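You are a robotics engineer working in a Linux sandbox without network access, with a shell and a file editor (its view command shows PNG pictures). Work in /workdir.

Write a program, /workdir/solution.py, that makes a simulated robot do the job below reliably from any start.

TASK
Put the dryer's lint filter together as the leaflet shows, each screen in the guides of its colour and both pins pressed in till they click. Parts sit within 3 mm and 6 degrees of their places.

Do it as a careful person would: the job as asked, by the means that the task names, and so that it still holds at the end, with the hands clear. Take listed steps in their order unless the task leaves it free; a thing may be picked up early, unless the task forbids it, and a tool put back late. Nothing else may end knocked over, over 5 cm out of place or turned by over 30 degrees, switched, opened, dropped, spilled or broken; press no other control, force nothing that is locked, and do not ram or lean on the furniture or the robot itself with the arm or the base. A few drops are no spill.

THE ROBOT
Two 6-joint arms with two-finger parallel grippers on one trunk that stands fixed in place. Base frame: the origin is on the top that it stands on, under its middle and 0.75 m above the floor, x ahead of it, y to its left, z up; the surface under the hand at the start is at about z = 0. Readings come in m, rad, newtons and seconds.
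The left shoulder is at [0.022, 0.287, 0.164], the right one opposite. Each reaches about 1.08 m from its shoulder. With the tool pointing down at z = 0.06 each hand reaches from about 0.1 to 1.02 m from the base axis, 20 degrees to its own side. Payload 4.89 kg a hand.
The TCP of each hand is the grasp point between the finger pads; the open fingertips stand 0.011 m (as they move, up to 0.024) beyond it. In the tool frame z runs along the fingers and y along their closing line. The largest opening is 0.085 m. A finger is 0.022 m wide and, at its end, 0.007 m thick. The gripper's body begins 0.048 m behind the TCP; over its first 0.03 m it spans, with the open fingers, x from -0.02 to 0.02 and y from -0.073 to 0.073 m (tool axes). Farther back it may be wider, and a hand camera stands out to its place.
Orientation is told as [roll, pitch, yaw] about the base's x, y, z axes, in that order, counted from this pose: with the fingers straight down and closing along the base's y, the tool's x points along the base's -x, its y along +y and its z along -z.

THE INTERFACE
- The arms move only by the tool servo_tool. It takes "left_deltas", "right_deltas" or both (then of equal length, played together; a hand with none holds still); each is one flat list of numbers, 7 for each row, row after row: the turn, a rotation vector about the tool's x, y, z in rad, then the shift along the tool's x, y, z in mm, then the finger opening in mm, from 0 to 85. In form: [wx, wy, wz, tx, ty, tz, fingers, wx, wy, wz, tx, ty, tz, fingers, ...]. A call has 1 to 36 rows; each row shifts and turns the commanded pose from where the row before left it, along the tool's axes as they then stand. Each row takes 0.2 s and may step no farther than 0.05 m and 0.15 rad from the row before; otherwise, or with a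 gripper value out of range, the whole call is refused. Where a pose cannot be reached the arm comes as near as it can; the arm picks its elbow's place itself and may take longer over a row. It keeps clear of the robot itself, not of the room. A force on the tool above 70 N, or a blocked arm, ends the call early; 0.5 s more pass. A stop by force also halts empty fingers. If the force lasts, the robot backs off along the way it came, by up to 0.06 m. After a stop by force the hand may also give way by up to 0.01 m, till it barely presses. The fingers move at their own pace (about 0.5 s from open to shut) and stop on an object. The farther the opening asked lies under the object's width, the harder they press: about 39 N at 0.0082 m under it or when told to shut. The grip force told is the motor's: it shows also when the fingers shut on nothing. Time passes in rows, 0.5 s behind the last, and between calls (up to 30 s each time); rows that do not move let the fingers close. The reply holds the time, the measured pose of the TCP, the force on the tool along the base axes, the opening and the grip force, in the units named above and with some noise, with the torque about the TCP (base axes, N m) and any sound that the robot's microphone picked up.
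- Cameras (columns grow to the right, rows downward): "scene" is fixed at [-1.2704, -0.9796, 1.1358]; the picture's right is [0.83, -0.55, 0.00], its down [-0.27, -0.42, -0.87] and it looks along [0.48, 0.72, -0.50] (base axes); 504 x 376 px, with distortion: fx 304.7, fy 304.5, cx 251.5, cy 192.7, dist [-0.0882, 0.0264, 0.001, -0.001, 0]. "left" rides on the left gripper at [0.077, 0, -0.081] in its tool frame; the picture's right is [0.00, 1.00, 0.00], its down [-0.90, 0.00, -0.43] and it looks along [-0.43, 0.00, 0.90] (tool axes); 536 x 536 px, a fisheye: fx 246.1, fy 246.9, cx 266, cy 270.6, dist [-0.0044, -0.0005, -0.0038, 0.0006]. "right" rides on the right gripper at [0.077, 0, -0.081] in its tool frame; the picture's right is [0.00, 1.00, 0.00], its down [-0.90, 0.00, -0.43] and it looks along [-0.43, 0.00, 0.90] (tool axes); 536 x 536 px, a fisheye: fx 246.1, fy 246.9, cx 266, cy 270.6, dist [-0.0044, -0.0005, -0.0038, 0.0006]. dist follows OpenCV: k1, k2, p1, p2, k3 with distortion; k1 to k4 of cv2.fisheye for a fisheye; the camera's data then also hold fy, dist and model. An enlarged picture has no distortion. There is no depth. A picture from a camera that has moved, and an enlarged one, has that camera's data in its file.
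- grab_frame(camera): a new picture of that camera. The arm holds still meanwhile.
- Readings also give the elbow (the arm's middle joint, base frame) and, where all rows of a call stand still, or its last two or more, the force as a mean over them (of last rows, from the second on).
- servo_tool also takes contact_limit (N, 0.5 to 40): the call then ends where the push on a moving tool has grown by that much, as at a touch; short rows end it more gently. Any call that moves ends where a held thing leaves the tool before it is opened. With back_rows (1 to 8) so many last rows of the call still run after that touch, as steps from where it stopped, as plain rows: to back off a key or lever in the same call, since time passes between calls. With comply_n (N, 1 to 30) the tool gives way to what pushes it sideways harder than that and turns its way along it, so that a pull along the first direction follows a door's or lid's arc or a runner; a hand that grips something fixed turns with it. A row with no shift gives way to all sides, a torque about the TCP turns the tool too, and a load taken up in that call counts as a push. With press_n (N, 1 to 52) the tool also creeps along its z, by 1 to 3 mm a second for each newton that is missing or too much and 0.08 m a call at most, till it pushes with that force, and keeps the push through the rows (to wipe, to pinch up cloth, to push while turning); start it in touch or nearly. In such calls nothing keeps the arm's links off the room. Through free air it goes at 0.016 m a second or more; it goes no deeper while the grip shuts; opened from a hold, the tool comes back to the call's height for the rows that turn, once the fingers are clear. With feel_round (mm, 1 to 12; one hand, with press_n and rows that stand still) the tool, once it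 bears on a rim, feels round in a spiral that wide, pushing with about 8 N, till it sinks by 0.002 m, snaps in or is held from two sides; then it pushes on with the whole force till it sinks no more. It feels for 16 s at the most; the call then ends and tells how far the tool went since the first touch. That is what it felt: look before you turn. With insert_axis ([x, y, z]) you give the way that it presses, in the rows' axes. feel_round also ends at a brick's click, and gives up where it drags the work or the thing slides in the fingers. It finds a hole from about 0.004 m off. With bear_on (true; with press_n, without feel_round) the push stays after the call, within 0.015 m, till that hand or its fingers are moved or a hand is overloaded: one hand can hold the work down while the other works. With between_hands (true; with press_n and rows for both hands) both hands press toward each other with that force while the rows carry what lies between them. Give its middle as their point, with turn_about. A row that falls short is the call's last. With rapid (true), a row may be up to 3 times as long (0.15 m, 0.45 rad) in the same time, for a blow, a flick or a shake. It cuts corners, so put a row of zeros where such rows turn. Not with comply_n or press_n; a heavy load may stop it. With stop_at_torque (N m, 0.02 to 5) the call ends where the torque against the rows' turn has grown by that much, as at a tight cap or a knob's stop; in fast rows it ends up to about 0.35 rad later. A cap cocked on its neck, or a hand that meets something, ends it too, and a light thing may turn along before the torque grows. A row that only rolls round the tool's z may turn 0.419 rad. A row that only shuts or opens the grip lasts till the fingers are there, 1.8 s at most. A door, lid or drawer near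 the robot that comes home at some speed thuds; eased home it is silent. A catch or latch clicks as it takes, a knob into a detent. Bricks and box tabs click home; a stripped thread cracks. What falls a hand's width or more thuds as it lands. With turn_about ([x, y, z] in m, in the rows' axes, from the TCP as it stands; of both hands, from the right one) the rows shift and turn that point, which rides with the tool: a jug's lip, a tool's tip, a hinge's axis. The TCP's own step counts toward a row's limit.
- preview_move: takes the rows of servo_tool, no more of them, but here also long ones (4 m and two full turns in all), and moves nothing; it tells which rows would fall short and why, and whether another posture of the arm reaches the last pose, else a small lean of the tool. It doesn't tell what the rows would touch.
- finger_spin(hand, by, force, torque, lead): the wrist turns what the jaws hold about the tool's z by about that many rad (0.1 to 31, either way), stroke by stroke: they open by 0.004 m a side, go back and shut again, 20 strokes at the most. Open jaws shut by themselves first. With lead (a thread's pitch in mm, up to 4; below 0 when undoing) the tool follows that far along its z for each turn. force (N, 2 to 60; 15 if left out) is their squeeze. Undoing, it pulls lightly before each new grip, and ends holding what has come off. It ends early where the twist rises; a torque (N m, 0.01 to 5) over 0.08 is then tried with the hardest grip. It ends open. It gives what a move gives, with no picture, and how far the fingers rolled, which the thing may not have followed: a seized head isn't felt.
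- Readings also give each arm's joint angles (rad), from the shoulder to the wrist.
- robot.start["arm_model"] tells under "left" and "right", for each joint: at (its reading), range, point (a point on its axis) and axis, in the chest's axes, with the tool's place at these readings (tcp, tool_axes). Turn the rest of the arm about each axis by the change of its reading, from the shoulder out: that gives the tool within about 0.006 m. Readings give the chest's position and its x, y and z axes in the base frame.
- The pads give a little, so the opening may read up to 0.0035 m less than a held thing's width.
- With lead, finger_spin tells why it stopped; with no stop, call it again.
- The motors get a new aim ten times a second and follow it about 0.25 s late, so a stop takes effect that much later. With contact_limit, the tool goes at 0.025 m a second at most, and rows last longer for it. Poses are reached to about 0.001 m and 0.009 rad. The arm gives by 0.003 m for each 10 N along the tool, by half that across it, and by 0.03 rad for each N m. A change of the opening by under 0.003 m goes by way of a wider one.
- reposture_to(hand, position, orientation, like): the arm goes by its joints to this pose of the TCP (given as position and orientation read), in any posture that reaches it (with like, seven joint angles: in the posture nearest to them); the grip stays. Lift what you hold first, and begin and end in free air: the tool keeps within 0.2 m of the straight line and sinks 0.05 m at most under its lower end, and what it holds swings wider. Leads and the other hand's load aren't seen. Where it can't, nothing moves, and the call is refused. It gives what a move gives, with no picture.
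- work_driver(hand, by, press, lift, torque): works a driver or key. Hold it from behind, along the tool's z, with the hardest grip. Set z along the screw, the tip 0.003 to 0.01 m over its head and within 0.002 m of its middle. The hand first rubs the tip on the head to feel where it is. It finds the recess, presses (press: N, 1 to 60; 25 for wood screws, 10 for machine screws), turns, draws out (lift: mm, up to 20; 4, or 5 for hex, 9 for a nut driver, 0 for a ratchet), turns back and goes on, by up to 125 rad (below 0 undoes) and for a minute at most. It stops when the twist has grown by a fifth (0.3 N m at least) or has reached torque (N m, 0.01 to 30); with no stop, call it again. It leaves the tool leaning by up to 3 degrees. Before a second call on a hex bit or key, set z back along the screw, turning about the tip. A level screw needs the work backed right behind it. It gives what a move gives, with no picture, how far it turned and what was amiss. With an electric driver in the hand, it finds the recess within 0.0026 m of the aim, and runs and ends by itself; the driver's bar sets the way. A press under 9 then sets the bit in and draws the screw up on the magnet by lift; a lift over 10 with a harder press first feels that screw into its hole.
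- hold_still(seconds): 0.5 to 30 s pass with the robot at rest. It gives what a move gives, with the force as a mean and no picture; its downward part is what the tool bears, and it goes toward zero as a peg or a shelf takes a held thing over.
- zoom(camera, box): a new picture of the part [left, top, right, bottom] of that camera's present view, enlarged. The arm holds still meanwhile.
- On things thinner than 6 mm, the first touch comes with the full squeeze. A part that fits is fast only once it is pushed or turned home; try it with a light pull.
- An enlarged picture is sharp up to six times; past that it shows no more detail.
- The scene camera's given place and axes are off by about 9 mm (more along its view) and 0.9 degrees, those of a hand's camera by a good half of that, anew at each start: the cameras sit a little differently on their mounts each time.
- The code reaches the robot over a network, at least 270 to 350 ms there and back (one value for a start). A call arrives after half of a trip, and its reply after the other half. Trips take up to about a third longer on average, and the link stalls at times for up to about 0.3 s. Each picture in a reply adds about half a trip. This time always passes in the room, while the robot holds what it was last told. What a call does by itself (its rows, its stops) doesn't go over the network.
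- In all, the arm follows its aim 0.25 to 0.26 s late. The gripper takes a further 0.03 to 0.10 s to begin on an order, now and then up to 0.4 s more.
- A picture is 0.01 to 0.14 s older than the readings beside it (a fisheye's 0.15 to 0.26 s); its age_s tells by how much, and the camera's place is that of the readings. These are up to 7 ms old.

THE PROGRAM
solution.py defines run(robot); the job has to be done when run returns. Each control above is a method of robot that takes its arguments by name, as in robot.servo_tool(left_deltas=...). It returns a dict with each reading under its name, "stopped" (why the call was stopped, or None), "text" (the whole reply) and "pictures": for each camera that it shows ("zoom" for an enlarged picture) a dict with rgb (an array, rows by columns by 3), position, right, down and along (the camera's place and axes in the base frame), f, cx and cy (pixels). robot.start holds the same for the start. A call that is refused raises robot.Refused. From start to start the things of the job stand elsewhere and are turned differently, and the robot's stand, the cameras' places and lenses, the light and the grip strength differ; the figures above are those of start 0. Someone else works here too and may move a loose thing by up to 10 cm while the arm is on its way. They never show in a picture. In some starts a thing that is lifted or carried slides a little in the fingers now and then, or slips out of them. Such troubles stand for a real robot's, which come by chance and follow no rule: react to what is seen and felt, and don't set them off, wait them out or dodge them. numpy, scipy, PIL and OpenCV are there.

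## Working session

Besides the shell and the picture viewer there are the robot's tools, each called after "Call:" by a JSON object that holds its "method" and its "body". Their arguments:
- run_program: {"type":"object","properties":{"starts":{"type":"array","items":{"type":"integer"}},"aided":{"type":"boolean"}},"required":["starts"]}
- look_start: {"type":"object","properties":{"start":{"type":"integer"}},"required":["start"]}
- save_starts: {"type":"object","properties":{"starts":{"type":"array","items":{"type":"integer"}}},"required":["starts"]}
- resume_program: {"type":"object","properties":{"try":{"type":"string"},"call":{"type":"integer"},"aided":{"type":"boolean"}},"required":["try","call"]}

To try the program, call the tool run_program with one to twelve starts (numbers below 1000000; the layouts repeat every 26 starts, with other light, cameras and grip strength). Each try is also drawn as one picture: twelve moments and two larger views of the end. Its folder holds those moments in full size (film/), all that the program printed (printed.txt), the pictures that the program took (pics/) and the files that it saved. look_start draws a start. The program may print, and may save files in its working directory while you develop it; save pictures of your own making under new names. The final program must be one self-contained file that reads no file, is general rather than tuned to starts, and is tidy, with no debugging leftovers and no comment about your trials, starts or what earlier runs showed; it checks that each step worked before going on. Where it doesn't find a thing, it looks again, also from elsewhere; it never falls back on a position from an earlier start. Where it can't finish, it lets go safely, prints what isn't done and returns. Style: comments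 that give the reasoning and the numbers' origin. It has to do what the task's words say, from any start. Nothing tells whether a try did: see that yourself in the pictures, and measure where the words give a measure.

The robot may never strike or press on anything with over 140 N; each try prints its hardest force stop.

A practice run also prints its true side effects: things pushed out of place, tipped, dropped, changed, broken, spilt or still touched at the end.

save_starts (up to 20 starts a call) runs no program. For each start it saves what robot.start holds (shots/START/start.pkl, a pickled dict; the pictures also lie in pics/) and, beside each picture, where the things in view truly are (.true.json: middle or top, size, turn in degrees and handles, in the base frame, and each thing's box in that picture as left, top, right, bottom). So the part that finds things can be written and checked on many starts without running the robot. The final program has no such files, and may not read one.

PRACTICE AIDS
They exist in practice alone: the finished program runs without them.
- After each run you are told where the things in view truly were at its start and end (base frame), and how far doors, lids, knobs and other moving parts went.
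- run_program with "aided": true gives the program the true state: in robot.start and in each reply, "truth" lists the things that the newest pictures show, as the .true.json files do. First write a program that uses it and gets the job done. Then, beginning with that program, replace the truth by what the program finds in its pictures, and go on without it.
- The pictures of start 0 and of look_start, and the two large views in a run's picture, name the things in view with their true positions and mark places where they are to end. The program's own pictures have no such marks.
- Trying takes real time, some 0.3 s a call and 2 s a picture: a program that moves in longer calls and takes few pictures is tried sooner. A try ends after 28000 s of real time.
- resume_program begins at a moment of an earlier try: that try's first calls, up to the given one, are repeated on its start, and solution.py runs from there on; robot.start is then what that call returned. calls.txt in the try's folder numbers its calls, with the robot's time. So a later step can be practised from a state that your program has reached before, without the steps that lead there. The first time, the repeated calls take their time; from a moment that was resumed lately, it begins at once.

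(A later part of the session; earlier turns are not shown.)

```bash
cd /workdir && cat src/f_job.py
```

```text
# ---------------------------------------------------------------- the job

# Setbacks in a row before a part is given up: enough to look twice from each set of places.
MAX_SETBACKS = 8


class Job:
    """Fits the parts one after the other with one hand, and checks each."""

    def __init__(self, robot):
        self.arm = Arm(robot, "right")
        self.scene = Scene(robot, self.arm)
        # Poses at which taking didn't work, so that the next try is another.
        self.failed = []
        # Of the held part: its grasp, the hand's pose when it was taken, and how it sat in the hand then.
        self.grasp = self.origin = self.gripped = None

    # ---- choosing how to hold

    def hand_cost(self, tool, openings, part):
        """How awkward a pose of the hand is; infinite if it is out of reach or touches anything but part."""
        lean = np.arccos(np.clip(-tool[2, 2], -1, 1))
        solved = self.arm.solve(tool) if lean < np.radians(68) else None
        if solved is None:
            return np.inf
        joints, wrist = solved
        fingers = carry(tool, np.vstack([gripper(opening).edges[:, :3] for opening in openings]))
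        bulk = np.vstack([carry(tool, BULK), (wrist[:, None] + JOINT).reshape(-1, 3)])
        tight = self.scene.clearance(fingers, part)
        roomy = min(self.scene.clearance(bulk, part), bulk[:, 2].min() - BOARD)
        if tight < 0.4 * MM or fingers[:, 2].min() < -0.5 * MM or roomy < 5 * MM:
            return np.inf
        return (1.5 * lean + max(0, 1 - tight / 0.008) + 2 * max(0, 1 - roomy / 0.035)
                + self.scene.risk(np.vstack([bulk, fingers])) + 2 * max(0, abs(joints[6]) - 2.5))

    def placing(self, part, in_hand, opening):
        """The best way to seat a part held so: its cost, the spin, and the height over the seat at which to let go."""
        ways = []
        for spin in part.spins:
            drops = np.arange(0, part.fall + 1e-6, 2 * MM)
            tools = [self.scene.seat(part) @ spin @ part.over(drop) @ inv(in_hand) for drop in drops]
            if self.arm.solve(tools[0]) is not None and self.arm.solve(shifted(tools[0], EZ * 0.09)) is not None:
                for drop, tool in zip(drops, tools):
                    cost = self.hand_cost(tool, [opening], part)
                    if cost < np.inf:
                        ways.append((cost + drop / 0.01, spin, drop, tool))
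                        break
        ways.sort(key=lambda way: way[0])
        return next((way[:3] for way in ways if self.scene.route(way[3])), (np.inf, None, None))

    def picks(self, part, frame):
        """Each way to take a part at frame: cost, grasp and the hand's pose."""
        for grasp, twin in itertools.product(part.grasps, part.twins):
            tool = frame @ twin @ grasp.tool
            cost = grasp.cost + self.hand_cost(tool, [grasp.wide, grasp.width], part)
            if grasp.halfway is not None and cost < np.inf:
                laid = frame @ twin @ grasp.halfway
                cost += self.hand_cost(laid @ grasp.tool, [grasp.loose], part) if laid[2, 0] > 0.9 else np.inf
            if cost < np.inf:
                tried = sum(apart(tool, old) < 0.015 and askew(tool, old) < 0.5 for old in self.failed)
                yield cost + 2 * tried + 0.15 * askew(self.arm.tool, tool), grasp, tool

    def plan(self, part, frame):
        """The best grasp by which a part at frame can be both taken and seated, with the hand's pose; or None."""
        @functools.cache
        def seating(grasp):
            return self.placing(part, inv(grasp.tool), grasp.loose)[0] if grasp.halfway is None else 0

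        least, best = np.inf, None
        for cost, grasp, tool in sorted(self.picks(part, frame), key=lambda pick: pick[0]):
            if cost < least and cost + seating(grasp) < least and self.scene.route(tool):
                least, best = cost + seating(grasp), (grasp, tool)
        dbg("plan", least, best and (best[0].width, best[1]))  # DBG
        return best

    # ---- taking

    def measure(self, part, hover):
        """Fit the part's pose to two close views, taken 75 mm apart for depth.

        Even the nearer one keeps 20 mm short of hover, as the open hand is the widest.
        """
        scene = self.scene
        inward = unit(np.array([LANE, scene.middle(), hover[2, 3]]) - hover[:3, 3])
        short = [shifted(hover, 0.095 * turn(EZ * angle) @ inward + 0.02 * EZ) for angle in (0, 1, -1, 2, -2)]
        views = []
        for goals in (short, [shifted(hover, 0.02 * inward), hover]):
            scene.travel(*goals)
            views.append(scene.close_up(carry(part.frame, part.shape.corners), 0.02))
        guesses = [part.frame]
        if part.shape.colour in COLOURS:
            guesses += settle(views, part.shape, carry(part.frame, 0.3 * part.shape.corners), scene.things(part))
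        frame, merit = best_fit(views, part.shape, guesses, scene.things(part))
        # The last view alone must agree too, or the part was moved between the two.
        fresh = frame is not None and refine(views[1:], part.shape, frame, LOOSE, [0.8], scene.things(part))[1]
        dbg("inspect", part.name, frame, merit, fresh)  # DBG
        if min(merit, fresh) < 0.45 or scene.mistaken(part, frame):
            part.frame = None
            raise Trouble(f"the {part.name} isn't where it was")
        part.frame = rested(part.shape, frame)

    def inspect(self, part):
        """Hover over the part and measure it. Gives the grasp and the hand's pose for it."""
        # From afar a small part's slant is unsure: if no grasp fits, hover as over one that stands upright.
        standing = pose([*part.frame[:2, 3], part.shape.extent[2] + BOARD])
        way = self.plan(part, part.frame) or self.plan(part, standing)
        for _ in range(3):
            if way is None:
                break
            hover = self.scene.lift(way[1])
            self.measure(part, hover)
            way = self.plan(part, part.frame)
            if way and apart(hover, self.scene.lift(way[1])) < 0.02 and askew(hover, way[1]) < 0.3:
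                break
        if way is None:
            part.frame = None
            raise Trouble(f"no way to take the {part.name}")
        return way

    def take(self, part):
        arm, scene = self.arm, self.scene
        grasp, tool = self.inspect(part)
        # The fingers come down in the plane of their pads, which isn't plumb if the part leans.
        up = unit(EZ - tool[:3, 1] * tool[2, 1])
        above = shifted(tool, up * 0.03)
        arm.asked = grasp.wide
        scene.travel(scene.lift(above))
        if arm.feel([above, shifted(tool, up * 0.01)], 0.005) or arm.feel([tool], 0.002):
            # Closing makes the fingers longer, so they first come off what they have touched.
            arm.shift(up * (tip_reach(grasp.width) - tip_reach(grasp.wide)))
        if apart(arm.tool, tool) > grasp.spare + MM:
            self.failed.append(tool)
            raise Trouble(f"something is in the way at the {part.name}")
        # Slowly up to the part, which may stand on a narrow foot, then with the full squeeze.
        arm.grip(max(0, grasp.width - 9 * MM), 3 * MM)
        dbg("gripped", arm.opening, gap(tool, arm.measured()) * 1e3)  # DBG
        if not self.holds(grasp):
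            self.failed.append(tool)
            arm.grip(max(grasp.wide, min(arm.opening + 0.01, MAX_OPENING)))
            raise Trouble(f"the fingers missed the {part.name}")
        scene.held, scene.in_hand = part, inv(arm.tool) @ tool @ inv(grasp.tool)
        self.grasp, self.origin, self.gripped = grasp, arm.tool, scene.in_hand
        arm.shift(EZ * 0.03, 0.008, rest=0)

    def holds(self, grasp):
        """The pads give by up to 3.5 mm; on nothing they close to within a millimetre of what is asked."""
        return max(grasp.width - 4.5 * MM, self.arm.asked + 0.8 * MM) < self.arm.opening < grasp.width + 3 * MM

    # ---- seating

    def check_hold(self):
        """See how the part sits in the fingers now; its weight may have drawn it down between the pads."""
        scene, part = self.scene, self.scene.held
        if not self.holds(self.grasp):
            raise Trouble(f"the {part.name} slipped out of the fingers")
        view = scene.close_up(carry(self.arm.tool @ scene.in_hand, part.shape.corners))
        level = unit(np.cross(view.tool[:3, 1], EZ))
        pads = pose(carry(view.tool, EZ * 0.015), np.c_[level, np.cross(EZ, level), EZ])
        # A part that was stood up on the way may have slid in what is now a level direction.
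        turned = self.origin[2, :3] @ view.tool[2, :3] < 0.9
        slack = (0.005 if turned else 0.0007, 0.001, 0.005, 0.05 if part.shape is SEAL else 0.01,
                 0.1 if turned else 0.01, 0.01)
        slides = [np.zeros(3), -EZ] + ([level, -level] if turned else [])
        fits = [refine([view], part.shape, shifted(view.tool @ self.gripped, slide * 6 * MM), slack,
                       (4, 3, 2, 1.2, 0.8, 0.6), scene.things(), pads) for slide in slides]
        frame, agree = max(fits, key=lambda fit: fit[1] + 0.05 * (fit is fits[0]))
        dbg("hold", gap(self.gripped, inv(view.tool) @ frame) * 1e3, [fit[1] for fit in fits], self.arm.opening, dbg_held(frame, part))  # DBG
        scene.in_hand = inv(view.tool) @ frame
        # Unless it has slid, each fit starts from the grip again, so that their errors don't add up.
        if apart(scene.in_hand, self.gripped) > 2.5 * MM:
            self.gripped = scene.in_hand

    def goal(self, spin, height):
        """The hand's pose with the held part at height over its seat."""
        part = self.scene.held
        return self.scene.seat(part) @ spin @ part.over(height) @ inv(self.scene.in_hand)

    def sees_housing(self):
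        return self.scene.follow_housing(self.scene.close_up(carry(self.scene.housing, HOUSING.corners), 0.005))

    def detour(self, tool):
        """A cost for stopping at a pose on the way with the held part."""
        points = carry(tool @ self.scene.in_hand, self.scene.held.shape.edges[:, :3])
        return apart(tool, self.origin) + self.scene.risk(points) + 10 * (self.scene.clearance(points) < 0.012)

    def bring(self, part):
        """Carry the part over its seat, following the housing if it was moved. Gives the spin and the drop."""
        scene = self.scene
        for _ in range(3):
            _, spin, drop = self.placing(part, scene.in_hand, self.grasp.loose)
            if spin is None:
                break
            hover = scene.lift(self.goal(spin, part.depth))
            lookouts = [hover]
            if part.shape is COVER:
                # The cover hides what is under it, so the last look is from beside the housing.
                lookouts = sorted((hover @ pose(step) for step in (0.12 * EY, -0.12 * EY, -0.09 * EX)), key=self.detour)
            scene.travel(*lookouts)
            self.check_hold()
            if self.sees_housing():
                if part.shape is COVER:
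                    scene.travel(scene.lift(self.goal(spin, part.depth)))
                return spin, drop
            scene.find_housing()
        raise Trouble(f"the {part.name} can't be brought to its place")

    def lower(self, part):
        """Feel the part down into its seat. Where it meets an edge, try beside it, and then look again."""
        arm = self.arm
        # The parts have 0.7 to 1 mm of play each way, so steps of 0.9 mm miss no opening.
        cross = [(1, 0), (-1, 0), (0, 1), (0, -1)]
        wider = [(1, 1), (-1, 1), (-1, -1), (1, -1), (2, 0), (-2, 0), (3.5, 0), (-3.5, 0)]
        for pattern in ([], cross, cross + wider):
            spin, drop = self.bring(part)
            if arm.feel([self.goal(spin, part.depth + 10 * MM)], 0.005):
                arm.shift(EZ * 6 * MM)
            self.check_hold()
            if part.shape is not COVER and not self.sees_housing():
                continue
            across, mouth = unit(arm.tool[:3, 1] * [1, 1, 0]), part.depth
            for beside in 0.9 * MM * np.array([(0, 0), *pattern]):
                aside = beside[0] * np.cross(EZ, across) + beside[1] * across
                heights = [*(mouth + np.array([6, 3.5, 1.5]) * MM), max(drop, part.depth - 4 * MM), drop]
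                way = [shifted(self.goal(spin, height), aside) for height in heights]
                # A stop comes 0.25 s late, so the mouth is passed at 6 mm a second: 1.5 mm or 5 N too far.
                if not arm.feel(way[:4], 0.0012, 1.5 * TOUCH):
                    arm.feel(way[4:], 0.0025, 1.5 * TOUCH)
                left = arm.tool[2, 3] - way[-1][2, 3] + drop
                dbg("lowered", left * 1e3, drop, beside * 1e3, gap(arm.tool, way[-1]) * 1e3)  # DBG
                if left < part.fall + MM:
                    return
                if not self.holds(self.grasp):
                    break
                mouth = max(part.depth, left)
        raise Trouble(f"the {part.name} doesn't go in")

    def let_go(self):
        part = self.scene.held
        part.frame = self.arm.tool @ self.scene.in_hand
        self.arm.grip(self.grasp.loose, 4 * MM)
        self.scene.held = None
        self.arm.move([shifted(self.arm.tool, EZ * 0.03)], 0.008, rest=0)
        self.rise()

    def set_down(self, tool):
        """Put the held part down with the hand at this pose; or right below, if the hand can't get there."""
        with contextlib.suppress(Trouble):
            self.scene.travel(self.scene.lift(tool))
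        self.arm.feel([at_height(self.arm.tool, tool[2, 3])], 0.003)
        self.let_go()

    def rise(self):
        """Straight up to the travelling height, and only there open wide."""
        self.arm.move([self.scene.lift(self.arm.tool)], 0.02, rest=0 if self.arm.asked < MAX_OPENING else 1)
        if self.arm.asked < MAX_OPENING:
            self.arm.grip(MAX_OPENING)

    def press(self, part, force):
        """Push on top of a part with the shut fingertips. True if it then is as high as a seated one."""
        arm, scene = self.arm, self.scene
        top = part.seat[2, 3] + part.shape.extent[2] + tip_reach(0)
        arm.asked = 0.0
        scene.travel(*map(scene.lift, scene.upright(part.seat[0, 3], z=top + part.depth)))
        if not arm.feel([at_height(arm.tool, top + 6 * MM)], 0.004):
            if not arm.feel([at_height(arm.tool, top - 4 * MM)], 0.0012):
                self.rise()
                return False
        arm.move([arm.tool], rest=10, press_n=force)
        high = arm.tool[2, 3] - top
        dbg("pressed", high * 1e3, arm.read("wrist_force"))  # DBG
        self.rise()
        return abs(high) < 2 * MM

    def nudge(self, seal):
        """A seal that hangs on the rim stands out on its low side: push it back from there, so that it drops."""
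        arm, scene = self.arm, self.scene
        local = inv(scene.housing) @ seal.frame
        sag = local[:2, 2] * np.sign(local[2, 2]) * SEAL.extent[:2]
        axis = int(np.abs(sag).argmax())
        out = np.eye(3)[axis] * np.sign(sag[axis])
        # The fingers' side, 11 mm from their middle, pushes just over the ledge and beside the pin's boss.
        end = out * (SEAL.extent[axis] + 10.5 * MM) + np.cross(EZ, out) * 0.03 + EZ * (0.0415 + tip_reach(0))
        run_up = out * (abs(local[axis, 3]) + 8 * MM)
        arm.asked = 0.0
        scene.travel(*map(scene.lift, scene.upright(*(end + run_up), across=axis == 1)))
        if not arm.feel([at_height(arm.tool, end[2])], 0.004):
            arm.feel([shifted(arm.tool, scene.housing[:3, :3] @ -run_up)], 0.002)
        self.rise()

    def seated(self, part):
        """Look whether the part sits in its place, well within the task's 3 mm and 6 degrees."""
        scene = self.scene
        along = part.seat[0, 3]
        # Seen from straight above, an upright plate would show little of its height.
        lookout = 0 if part.shape in (SEAL, COVER) else along - np.copysign(0.02, along)
        for _ in range(2):
            scene.travel(*map(scene.lift, scene.upright(lookout, z=0.15) + scene.upright(lookout, 0, 0.15, False)))
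            if part.shape is COVER or self.sees_housing():
                break
            scene.find_housing()
        seat = scene.seat(part)
        view = scene.close_up(carry(seat, part.shape.corners))
        guesses = [pose(EZ * z) for z in np.arange(0, part.depth + 0.003, 0.006)]
        if part.shape in (SEAL, COVER):
            # They may hang with any one side on the rim, which stands 12 and 6 mm over their seats.
            high = 0.006 if part.shape is SEAL else 0.003
            guesses += [pose(EZ * high, turn(side * high * axis))
                        for side in (-1, 1) for axis in (EX / 0.049, EY / 0.089)]
        slack = (0.002, 0.002, 0.003, 0.03, 0.03, 0.03)
        fits = [refine([view], part.shape, seat @ guess, slack, others=scene.things(part)) for guess in guesses]
        frame, agree = max(fits, key=lambda fit: fit[1] + 0.02 * (fit is fits[0]))
        error = part.error(frame, seat)
        dbg("seated", part.name, error * 1e3, agree, [fit[1] for fit in fits])  # DBG
        part.frame = frame if agree > 0.5 else None
        return agree > 0.5 and np.linalg.norm(error[:3]) < 2.3 * MM and np.linalg.norm(error[3:5]) < np.radians(3)

    def secure(self, part):
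        """Check a part that was let go at its place, and help it home if it needs that."""
        if part.shape is PIN:
            clicked = re.search("heard.*(snap|click)", self.arm.heard)
            home = (self.seated(part) and clicked) or self.press(part, 35)
        elif part.shape is SEAL:
            home = self.seated(part)
            for _ in range(3):
                if not home and part.frame is not None:
                    self.nudge(part)
                    home = self.seated(part)
        else:
            home = self.seated(part) or (part.shape is not COVER and self.press(part, 6))
        dbg_truth(self)  # DBG
        if not home:
            raise Trouble(f"the {part.name} doesn't sit in its place")
        part.frame, part.placed = self.scene.seat(part), True

    # ---- the whole

    def entered(self, part):
        """Whether a loose part stands in the mouth of its seat, as after a slip on the way in."""
        error = part.error(part.frame, self.scene.seat(part))
        play, lean = (0.012, 0.25) if part.shape is SEAL else (0.003, 0.1)
        return np.linalg.norm(error[:2]) < play and np.linalg.norm(error[3:5]) < lean and -error[2] < 0.7 * part.depth

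    def fit(self, part):
        arm, scene = self.arm, self.scene
        if scene.housing is None:
            scene.begin()
        if part.frame is None:
            scene.survey()
            if part.frame is None:
                raise Trouble(f"the {part.name} wasn't found")
            if self.entered(part):
                return self.secure(part)
        self.take(part)
        if self.grasp.halfway is not None:
            self.set_down(self.origin @ scene.in_hand @ self.grasp.halfway @ inv(scene.in_hand))
            raise Trouble(f"the {part.name} was laid down for a better grasp")
        arm.heard = ""
        self.lower(part)
        if part.shape is PIN:
            # The catch gives at about 10 N.
            arm.move([arm.tool], rest=8, press_n=22, insert_axis=[float(x) for x in -arm.tool[2, :3]])
            dbg("pushed", arm.measured() @ scene.in_hand, arm.read("wrist_force"))  # DBG
        self.let_go()
        return self.secure(part)

    def recover(self):
        """After trouble: put back what is still held, and bring the hand up."""
        scene = self.scene
        if scene.held and self.holds(self.grasp):
            self.failed.append(self.origin)
            self.set_down(self.origin)
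        elif scene.held:
            scene.held.frame, scene.held = None, None
        self.rise()

    def work(self):
        """Gives the parts that aren't in. A later part would shut an earlier one out, so none is skipped."""
        waiting, setbacks = list(self.scene.parts), 0
        while waiting and setbacks < MAX_SETBACKS:
            try:
                self.fit(waiting[0])
                waiting, setbacks = waiting[1:], 0
            except (Trouble, self.arm.robot.Refused) as trouble:
                print(f"{trouble}; looking again")
                setbacks += 1
                self.recover()
        self.arm.move([at_height(self.arm.tool, max(self.arm.tool[2, 3], 0.22))])
        return waiting


def run(robot):
    dbg_start(robot)  # DBG
    job = Job(robot)
    if Arm(robot, "left").park():
        print("the left arm was stopped on its way aside")
    missing = [part.name for part in job.work()]
    print(f"not fitted: {', '.join(missing)}" if missing else "the filter is together")
```

```bash
cd /workdir && cat src/b_parts.py src/a_geom.py
```

```text
# ---------------------------------------------------------------- the hand and the parts
# Sizes are in mm. Those of the hand come from the robot's description, those of the parts and of
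# the fingers' backs were measured on enlarged pictures.

DOWN = np.diag([-1.0, 1.0, -1.0])
CAMERA = pose([0.0774, 0, -0.0816], turn(EY * -np.radians(25.5)) @ turn(EZ * np.pi / 2))
MAX_OPENING = 0.085
MAX_ROWS = 36
BOARD = 8 * MM
# The force that counts as a touch (N): five times the noise of the readings.
TOUCH = 3.5

# Hue, its spread (degrees) and least saturation. Orange is told from wood by its saturation.
COLOURS = {"blue": (215, 17, 0.5), "red": (358, 11, 0.5), "orange": (22, 8, 0.72),
           "green": (122, 32, 0.38), "purple": (272, 26, 0.36)}


def tip_reach(opening):
    """How far the fingertips stand beyond the TCP: they swing on 57 mm links, from 11 to 24 mm."""
    return np.sqrt(0.0572 ** 2 - (opening / 2 - 0.005) ** 2) - 0.0325


@functools.cache
def gripper(opening):
    half, tip = opening / 2 / MM, tip_reach(opening) / MM
    shape = Shape().box((-20, 20), (-73, 73), (-78, -48))
    for side in (-1, 1):
        for width, thick, first, last in ((11, 7.5, 0, 38), (7, 12, 7, 18), (7, 16, 18, 38), (19, 32, 38, 72)):
            shape.box((-width, width), (side * half, side * (half + thick)), (tip - last, tip - first))
    return shape


def pad_edges():
    """What the camera sees of the wide open pads: far edge, tip, and the light stripe on the near side."""
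    shape = Shape()
    for side in (-1, 1):
        flip, out = np.array([1, side, 1]), side * EY
        for start, end, first, second in (((-10.7, 42.7, -20), (-10.7, 42.7, 5), -EX, -out),
                                          ((-6, 42.7, 11.2), (6, 42.7, 11.2), EZ, -out),
                                          ((10.7, 44.5, -24), (10.7, 44.5, 6), EX, -out),
                                          ((10.7, 49.7, -24), (10.7, 49.7, 2), EX, out),
                                          ((10.7, 45, -26), (10.7, 49.3, -26), EX, -EZ)):
            for point in np.linspace(start, end, 10):
                shape.edge(point * flip, first, second)
    return shape


def housing_shape():
    """Origin under its middle, x from the orange guides to the purple ones."""
    shape = Shape().ring((-84, 84), (-44, 44), (0, 52), (4, 4, 0), 0.5, "top")
    shape.ring((-94, 94), (-54, 54), (34, 40), (10, 10, 0), 0.5)
    for end in (-1, 1):
        shape.post(106 * end, (0, 46), 12, sides=True)
        shape.circle(106 * end, 46, 12, 1).circle(106 * end, 46, 4.6, 1, hole=True)
        for side in (-1, 1):
            for guide in (-60, 0, 60):
                shape.box((guide + 2.7 * side, guide + 6.6 * side), (34 * end, 41 * end), (7, 52), 0.7, "top")
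            for bay in (-30, 30):
                shape.box((bay + 13 * side, bay + 16 * side), (16 * end, 30 * end), (7, 29), 0.7, "top")
    return shape


def cover_shape():
    shape = Shape().box((-89, 89), (-49, 49), (0, 29), 0.5).box((-35, 35), (-7, 7), (29, 47), 2.5, "top")
    for end in (-1, 1):
        shape.post(106 * end, (0, 6), 12).circle(106 * end, 6, 12, 1).circle(106 * end, 6, 5.4, 1, hole=True)
    return shape


def screen_shape(colour):
    shape = Shape(colour).ring((-2, 2), (-39, 39), (-31, 31), (0, 6, 10), 0.7)
    # In the fingers it is seen edge-on, where only its corners tell how it sits: they get more points.
    for x, y, z in itertools.product((-0.9, -0.4, 0.4, 0.9), (-1, 1), (-1, 1)):
        shape.edge((x, 39 * y, 31 * z), y * EY, z * EZ, 0.7)
    return shape


# Points on the hand behind the fingers (its body and the camera), and round a joint of the wrist.
BULK = Shape().box((-34, 34), (-34, 34), (-190, -85)).box((30, 100), (-23, 23), (-112, -70)).edges[::3, :3]
JOINT = 0.058 * unit(np.array([step for step in itertools.product((-1, 0, 1), repeat=3) if any(step)], float))
PADS, HOUSING, COVER = pad_edges(), housing_shape(), cover_shape()
FOAM = Shape("blue").box((-12, 12), (-39, 39), (-30, 30), 2.5)
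SEAL = Shape("black").ring((-92.5, 92.5), (-52.5, 52.5), (-3, 3), (7, 7, 0), 0.8)
PIN = (Shape("red").post(0, (-20, 4), 4, sides=True).post(0, (4, 19), 10.5, sides=True)
       .circle(0, -20, 4, -1, 1.5).circle(0, 4, 10.5, -1, 1).circle(0, 19, 10.5, 1, 2))
# The leaflet on its stand: x goes into the print, which leans back by 30 degrees. Its rules and
# borders, as (y, z) of their two ends, serve to find it; the fingers hide its upper part.
LEAFLET = Shape().box((0, 60), (-212, 212), (-10, 305), edges=None)
LEAFLET_LEAN = turn(EY * np.radians(30))
LEAFLET_LINES = ([((y, 10), (y, 190)) for y in (-212, -102, 0, 102, 212)]
                 + [((10 * side, z), (200 * side, z)) for z in (0, 141) for side in (-1, 1)])
# The quarter turn about its head that brings a pin from standing on that head to lying on its -x side.
PIN_LAID = pose(EZ * 8.5 * MM, turn(EY * np.pi / 2)) @ pose(EZ * -11.5 * MM)
# A lying pin is turned end for end, nearly: the last joint can't make a half turn from everywhere.
PIN_TURNED = pose(rotation=turn(EX * np.radians(150)))
# The foot of the robot's trunk. The robot keeps its arm clear of itself, but not what it carries.
TRUNK = Shape().post(0, (0, 120), 50)
CLOSED = Shape().add(HOUSING, 0).add(SEAL, 43).add(COVER, 46)


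# ---------------------------------------------------------------- the leaflet

class Grasp:
    """A way to hold a part: the tool's pose in the part's frame.

    The fingers close along closing on width, with their tips at tip (mm), and point down the part
    but for lean (degrees). They still hold if they get spare mm less deep. cost ranks the ways.
    A grasp with a halfway pose (own frame) can't seat the part; it lays it down so for another grasp.
    """

    def __init__(self, closing, way, width, tip, lean, spare, cost, halfway):
        self.width, self.spare, self.cost, self.halfway = width * MM, spare * MM, cost, halfway
        along = turn(closing * np.radians(lean)) @ -EZ
        self.tool = pose(np.array(tip) * MM - tip_reach(self.width) * along,
                         np.c_[np.cross(way * closing, along), way * closing, along])
        # 8 mm a side covers any error of the pictures; 2.5 mm a side is all the room between the blocks.
        self.wide, self.loose = min(self.width + 16 * MM, MAX_OPENING), self.width + 5 * MM


def grasps(closing, width, tip, leans, spare, cost=0.0, halfway=None):
    return [Grasp(closing, way, width, tip, lean, spare, cost, halfway) for lean in leans for way in (-1, 1)]


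def lying_grasps(width, low, height, spare):
    """Slanted holds on a part that lies on its -x side, so that a quarter turn of the hand stands it up.

    The lower corner of the pads, 11 mm from their middle, comes down to low (mm) under the part's axis.
    """
    return [grasp for lean in (25, 35, 45, 55, 65)
            for grasp in grasps(EY, width, (11 * np.cos(np.radians(lean)) - low, 0, height), [lean], spare, 3.0)]


class Part:
    """A part and its seat in the housing (mm).

    depth is its way from the first edge that it may meet down to the seat; it is guided well enough
    to be let go from fall above the seat. spins are the turns about its upright that change nothing,
    twins all such turns.
    """

    def __init__(self, name, shape, seat, depth, fall, holds, spins=2, reversible=True):
        self.name, self.shape, self.grasps = name, shape, holds
        self.seat, self.depth, self.fall = pose(np.array(seat) * MM), depth * MM, fall * MM
        self.spins = [pose(rotation=turn(EZ * 2 * np.pi * k / spins)) for k in range(spins)]
        self.twins = self.spins + [spin @ pose(rotation=turn(EX * np.pi)) for spin in self.spins if reversible]
        self.frame = None
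        self.placed = False

    def over(self, height):
        """Its pose on the way in, counted from the seat."""
        return pose(EZ * height)

    def error(self, frame, goal):
        """The step from frame to goal, for the twin of frame that needs the least turn."""
        return min((gap(frame @ twin, goal) for twin in self.twins), key=lambda step: np.linalg.norm(step[3:]))


class Seal(Part):
    def over(self, height):
        """The far bar goes first, 4 degrees down, and is drawn against the rim as it sinks.

        So each short bar in turn has most of the 3 mm of play, where a level frame has half of it.
        """
        bar = pose(EX * 0.089)
        return pose([3 * MM - 0.18 * height, 0, height]) @ bar @ pose(rotation=turn(EY * -0.07)) @ inv(bar)


def parts_list():
    """The parts in the leaflet's order: foam blocks, screens, seal frame, cover, pins."""
    slight, steep = (0, -15, 15), (0, -15, 15, -30, 30, -45, 45)
    foam = (grasps(EX, 24, (0, 0, 5), steep, 10) + grasps(EY, 78, (0, 0, 10), steep[:5], 6, 2.0)
            + lying_grasps(78, 9, 9, 7))
    screen = grasps(EX, 4, (0, 0, 14), steep, 7) + lying_grasps(78, 1.4, 14, 1.5)
    # The seal is held by a short bar, because the blocks leave no room for a finger at the long ones.
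    seal = grasps(EX, 7, (89, 0, -4), slight, 3) + grasps(EX, 7, (89, 0, -1), [0], 1, 2.0)
    cover = grasps(EY, 14, (0, 0, 31), [0], 5) + grasps(EY, 14, (0, 0, 34), slight[1:], 3, 1.0)
    pin = (grasps(EY, 21, (0, 0, 5), steep[:5], 5) + lying_grasps(21, 9, 4, 4)
           + grasps(EY, 21, (-2, 0, 10), [135], 3, 12.0, PIN_LAID)
           + grasps(EY, 21, (-7, 0, 11), [90], 4, 12.0, PIN_TURNED))
    return [*(Part("foam block", FOAM, (x, 0, 37), 45, 20, foam) for x in (-30, 30)),
            *(Part(f"{colour} screen", screen_shape(colour), (x, 0, 38), 45, 24, screen)
              for colour, x in (("orange", -60), ("green", 0), ("purple", 60))),
            Seal("seal frame", SEAL, (0, 0, 43), 25, 16, seal),
            Part("cover", COVER, (0, 0, 46), 6, 2.5, cover, reversible=False),
            *(Part("pin", PIN, (x, 0, 48), 24, 14, pin, spins=24, reversible=False) for x in (-106, 106))]


import contextlib
import functools
import itertools
import re

import cv2
import numpy as np
from numpy.linalg import inv
from scipy import ndimage
from scipy.spatial import ConvexHull
from scipy.spatial.transform import Rotation

MM = 1e-3
EX, EY, EZ = np.eye(3)


# ---------------------------------------------------------------- poses (4 x 4, metres)

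def pose(position=(0, 0, 0), rotation=np.eye(3)):
    out = np.eye(4)
    out[:3, :3], out[:3, 3] = rotation, position
    return out


def turn(vector):
    return Rotation.from_rotvec(np.array(vector, float)).as_matrix()


def turn_of(rotation):
    return Rotation.from_matrix(np.array(rotation[:3, :3])).as_rotvec()


def carry(frame, points):
    return points @ frame[:3, :3].T + frame[:3, 3]


def unit(vectors):
    return vectors / (np.linalg.norm(vectors, axis=-1, keepdims=True) + 1e-12)


def shifted(frame, step):
    return pose(frame[:3, 3] + step, frame[:3, :3])


def at_height(frame, z):
    return shifted(frame, EZ * (z - frame[2, 3]))


def nudged(frame, step):
    """The frame shifted by step[:3] and turned about its own origin by step[3:] (outer axes)."""
    return pose(frame[:3, 3] + step[:3], turn(step[3:]) @ frame[:3, :3])


def gap(frame, goal):
    """The step that nudges frame onto goal."""
    return np.r_[goal[:3, 3] - frame[:3, 3], turn_of(goal[:3, :3] @ frame[:3, :3].T)]


def apart(frame, other):
    return np.linalg.norm(frame[:3, 3] - other[:3, 3])


def askew(frame, other):
    return np.linalg.norm(gap(frame, other)[3:])


def wrap(angle):
    return (angle + np.pi) % (2 * np.pi) - np.pi


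# ---------------------------------------------------------------- shapes

class Shape:
    """A rigid thing as convex solids (they hide what is behind them) and points on its edges.

    The builders take millimetres. An edge point carries the normals of the two faces that meet
    there and the edge's rounding, so the outline can be worked out for any point of view.
    """

    def __init__(self, colour=None):
        self.colour = colour
        self.solids = []
        self.corners = np.zeros((0, 3))
        self.edges = np.zeros((0, 10))

    def edge(self, point, first, second, rounding=0.0):
        self.edges = np.vstack([self.edges, np.r_[np.asarray(point) * MM, first, second, rounding * MM]])

    def _line(self, start, end, first, second, rounding):
        # A point every 4 mm; the last millimetres are left out because corners are rounded.
        length = np.linalg.norm(end - start)
        count = max(1, int(length / 4))
        for share in (np.arange(count) + 0.5) / count:
            along = rounding + share * (length - 2 * rounding)
            self.edge(start + (end - start) * along / length, first, second, rounding)

    def _box_edges(self, low, high, rounding, top_only, hole_axis=None):
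        for run in range(3):
            a, b = (run + 1) % 3, (run + 2) % 3
            for sign_a, sign_b in itertools.product((-1, 1), repeat=2):
                side = sign_a * np.eye(3)[a] + sign_b * np.eye(3)[b]
                if run == hole_axis or (top_only and side[2] <= 0):
                    continue
                start = np.where(side > 0, high, low)
                end = np.where(np.arange(3) == run, high, start)
                normals = [side * np.eye(3)[k] * (1 if hole_axis in (None, k) else -1) for k in (a, b)]
                self._line(start, end, *normals, rounding)

    def box(self, xs, ys, zs, rounding=0.0, edges="all"):
        low, high = np.sort(np.array([xs, ys, zs], float), axis=1).T
        self.solids.append((np.vstack([np.eye(3), -np.eye(3)]), np.r_[high, -low] * MM))
        self.corners = np.vstack([self.corners, np.array(list(itertools.product(xs, ys, zs))) * MM])
        if edges:
            self._box_edges(low, high, rounding, edges == "top")
        return self

    def ring(self, xs, ys, zs, bars, rounding=0.0, edges="all"):
        """A box with a window through it; bars is the width left on each axis, 0 on the window's."""
        spans, bars = np.array([xs, ys, zs], float), np.array(bars, float)
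        for axis in np.flatnonzero(bars):
            for end, sign in ((0, 1), (1, -1)):
                bar = spans.copy()
                bar[axis] = spans[axis, end], spans[axis, end] + sign * bars[axis]
                self.box(*bar, edges=None)
        low, high = spans.T
        self._box_edges(low, high, rounding, edges == "top")
        self._box_edges(low + bars, high - bars, rounding, edges == "top", int(np.argmin(bars)))
        return self

    def circle(self, x, z, radius, face, rounding=0.0, hole=False):
        for angle in np.linspace(0, 2 * np.pi, max(12, int(3 * radius)), endpoint=False):
            out = turn(EZ * angle) @ EX
            self.edge(np.array([x, 0, z]) + radius * out, face * EZ, -out if hole else out, rounding)
        return self

    def post(self, x, zs, radius, sides=False):
        """An upright cylinder, taken as a prism of 24 faces."""
        angles = np.linspace(0, 2 * np.pi, 24, endpoint=False)
        outs = np.c_[np.cos(angles), np.sin(angles), np.zeros(24)]
        self.solids.append((np.vstack([outs, EZ, -EZ]), np.r_[radius + outs[:, 0] * x, zs[1], -zs[0]] * MM))
        for z in zs:
            self.corners = np.vstack([self.corners, (outs[::2] * radius + [x, 0, z]) * MM])
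        if sides:
            for first, second in zip(outs, np.roll(outs, 1, axis=0)):
                for z in np.arange(zs[0] + 3, zs[1] - 2, 2.0):
                    self.edge(unit(first + second) * radius + [x, 0, z], first, second)
        return self

    def add(self, other, z):
        """Take in another shape with its origin at height z."""
        rise = EZ * z * MM
        self.solids += [(normals, offsets + normals @ rise) for normals, offsets in other.solids]
        self.corners = np.vstack([self.corners, other.corners + rise])
        self.edges = np.vstack([self.edges, other.edges + np.r_[rise, np.zeros(7)]])
        return self

    def extent(self):
        return np.abs(self.corners).max(0)

    def outline(self, eye):
        """Edge points that face the eye: place, direction across the edge, and whether on the silhouette."""
        point, first, second, rounding = np.split(self.edges, [3, 6, 9], axis=1)
        sight = unit(eye - point)
        facing = np.c_[np.sum(first * sight, 1), np.sum(second * sight, 1)] > 0
        rim = facing[:, 0] != facing[:, 1]
        crease = facing.all(1) & (np.sum(first * second, 1) < 0.5)
        across = unit(np.cross(np.cross(first, second), sight))
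        across *= np.sign(np.sum(across * (first + second), 1) + 1e-9)[:, None]
        point = point + rounding * (np.where(rim[:, None], across, unit(first + second)) - first - second)
        keep = rim if self.colour else rim | crease
        return point[keep], across[keep], rim[keep]

    def hides(self, points, eye, margin=0.0):
        """Which points lie behind (or in) the solids grown by margin, seen from the eye."""
        hidden = np.zeros(len(points), bool)
        for normals, offsets in self.solids:
            room = offsets[:, None] + margin - normals @ points.T
            rate = normals @ (eye - points).T
            share = room / np.where(np.abs(rate) < 1e-9, 1e-9, rate)
            enter = np.where(rate <= -1e-9, share, 0).max(0)
            leave = np.where(rate > -1e-9, share, 1).min(0)
            hidden |= np.maximum(enter, 0) < np.minimum(leave, 1)
        return hidden

    def distance(self, points):
        """How far each point is outside the nearest solid (a lower bound; below 0 inside)."""
        return np.min([(normals @ points.T - offsets[:, None]).max(0) for normals, offsets in self.solids], axis=0)
```

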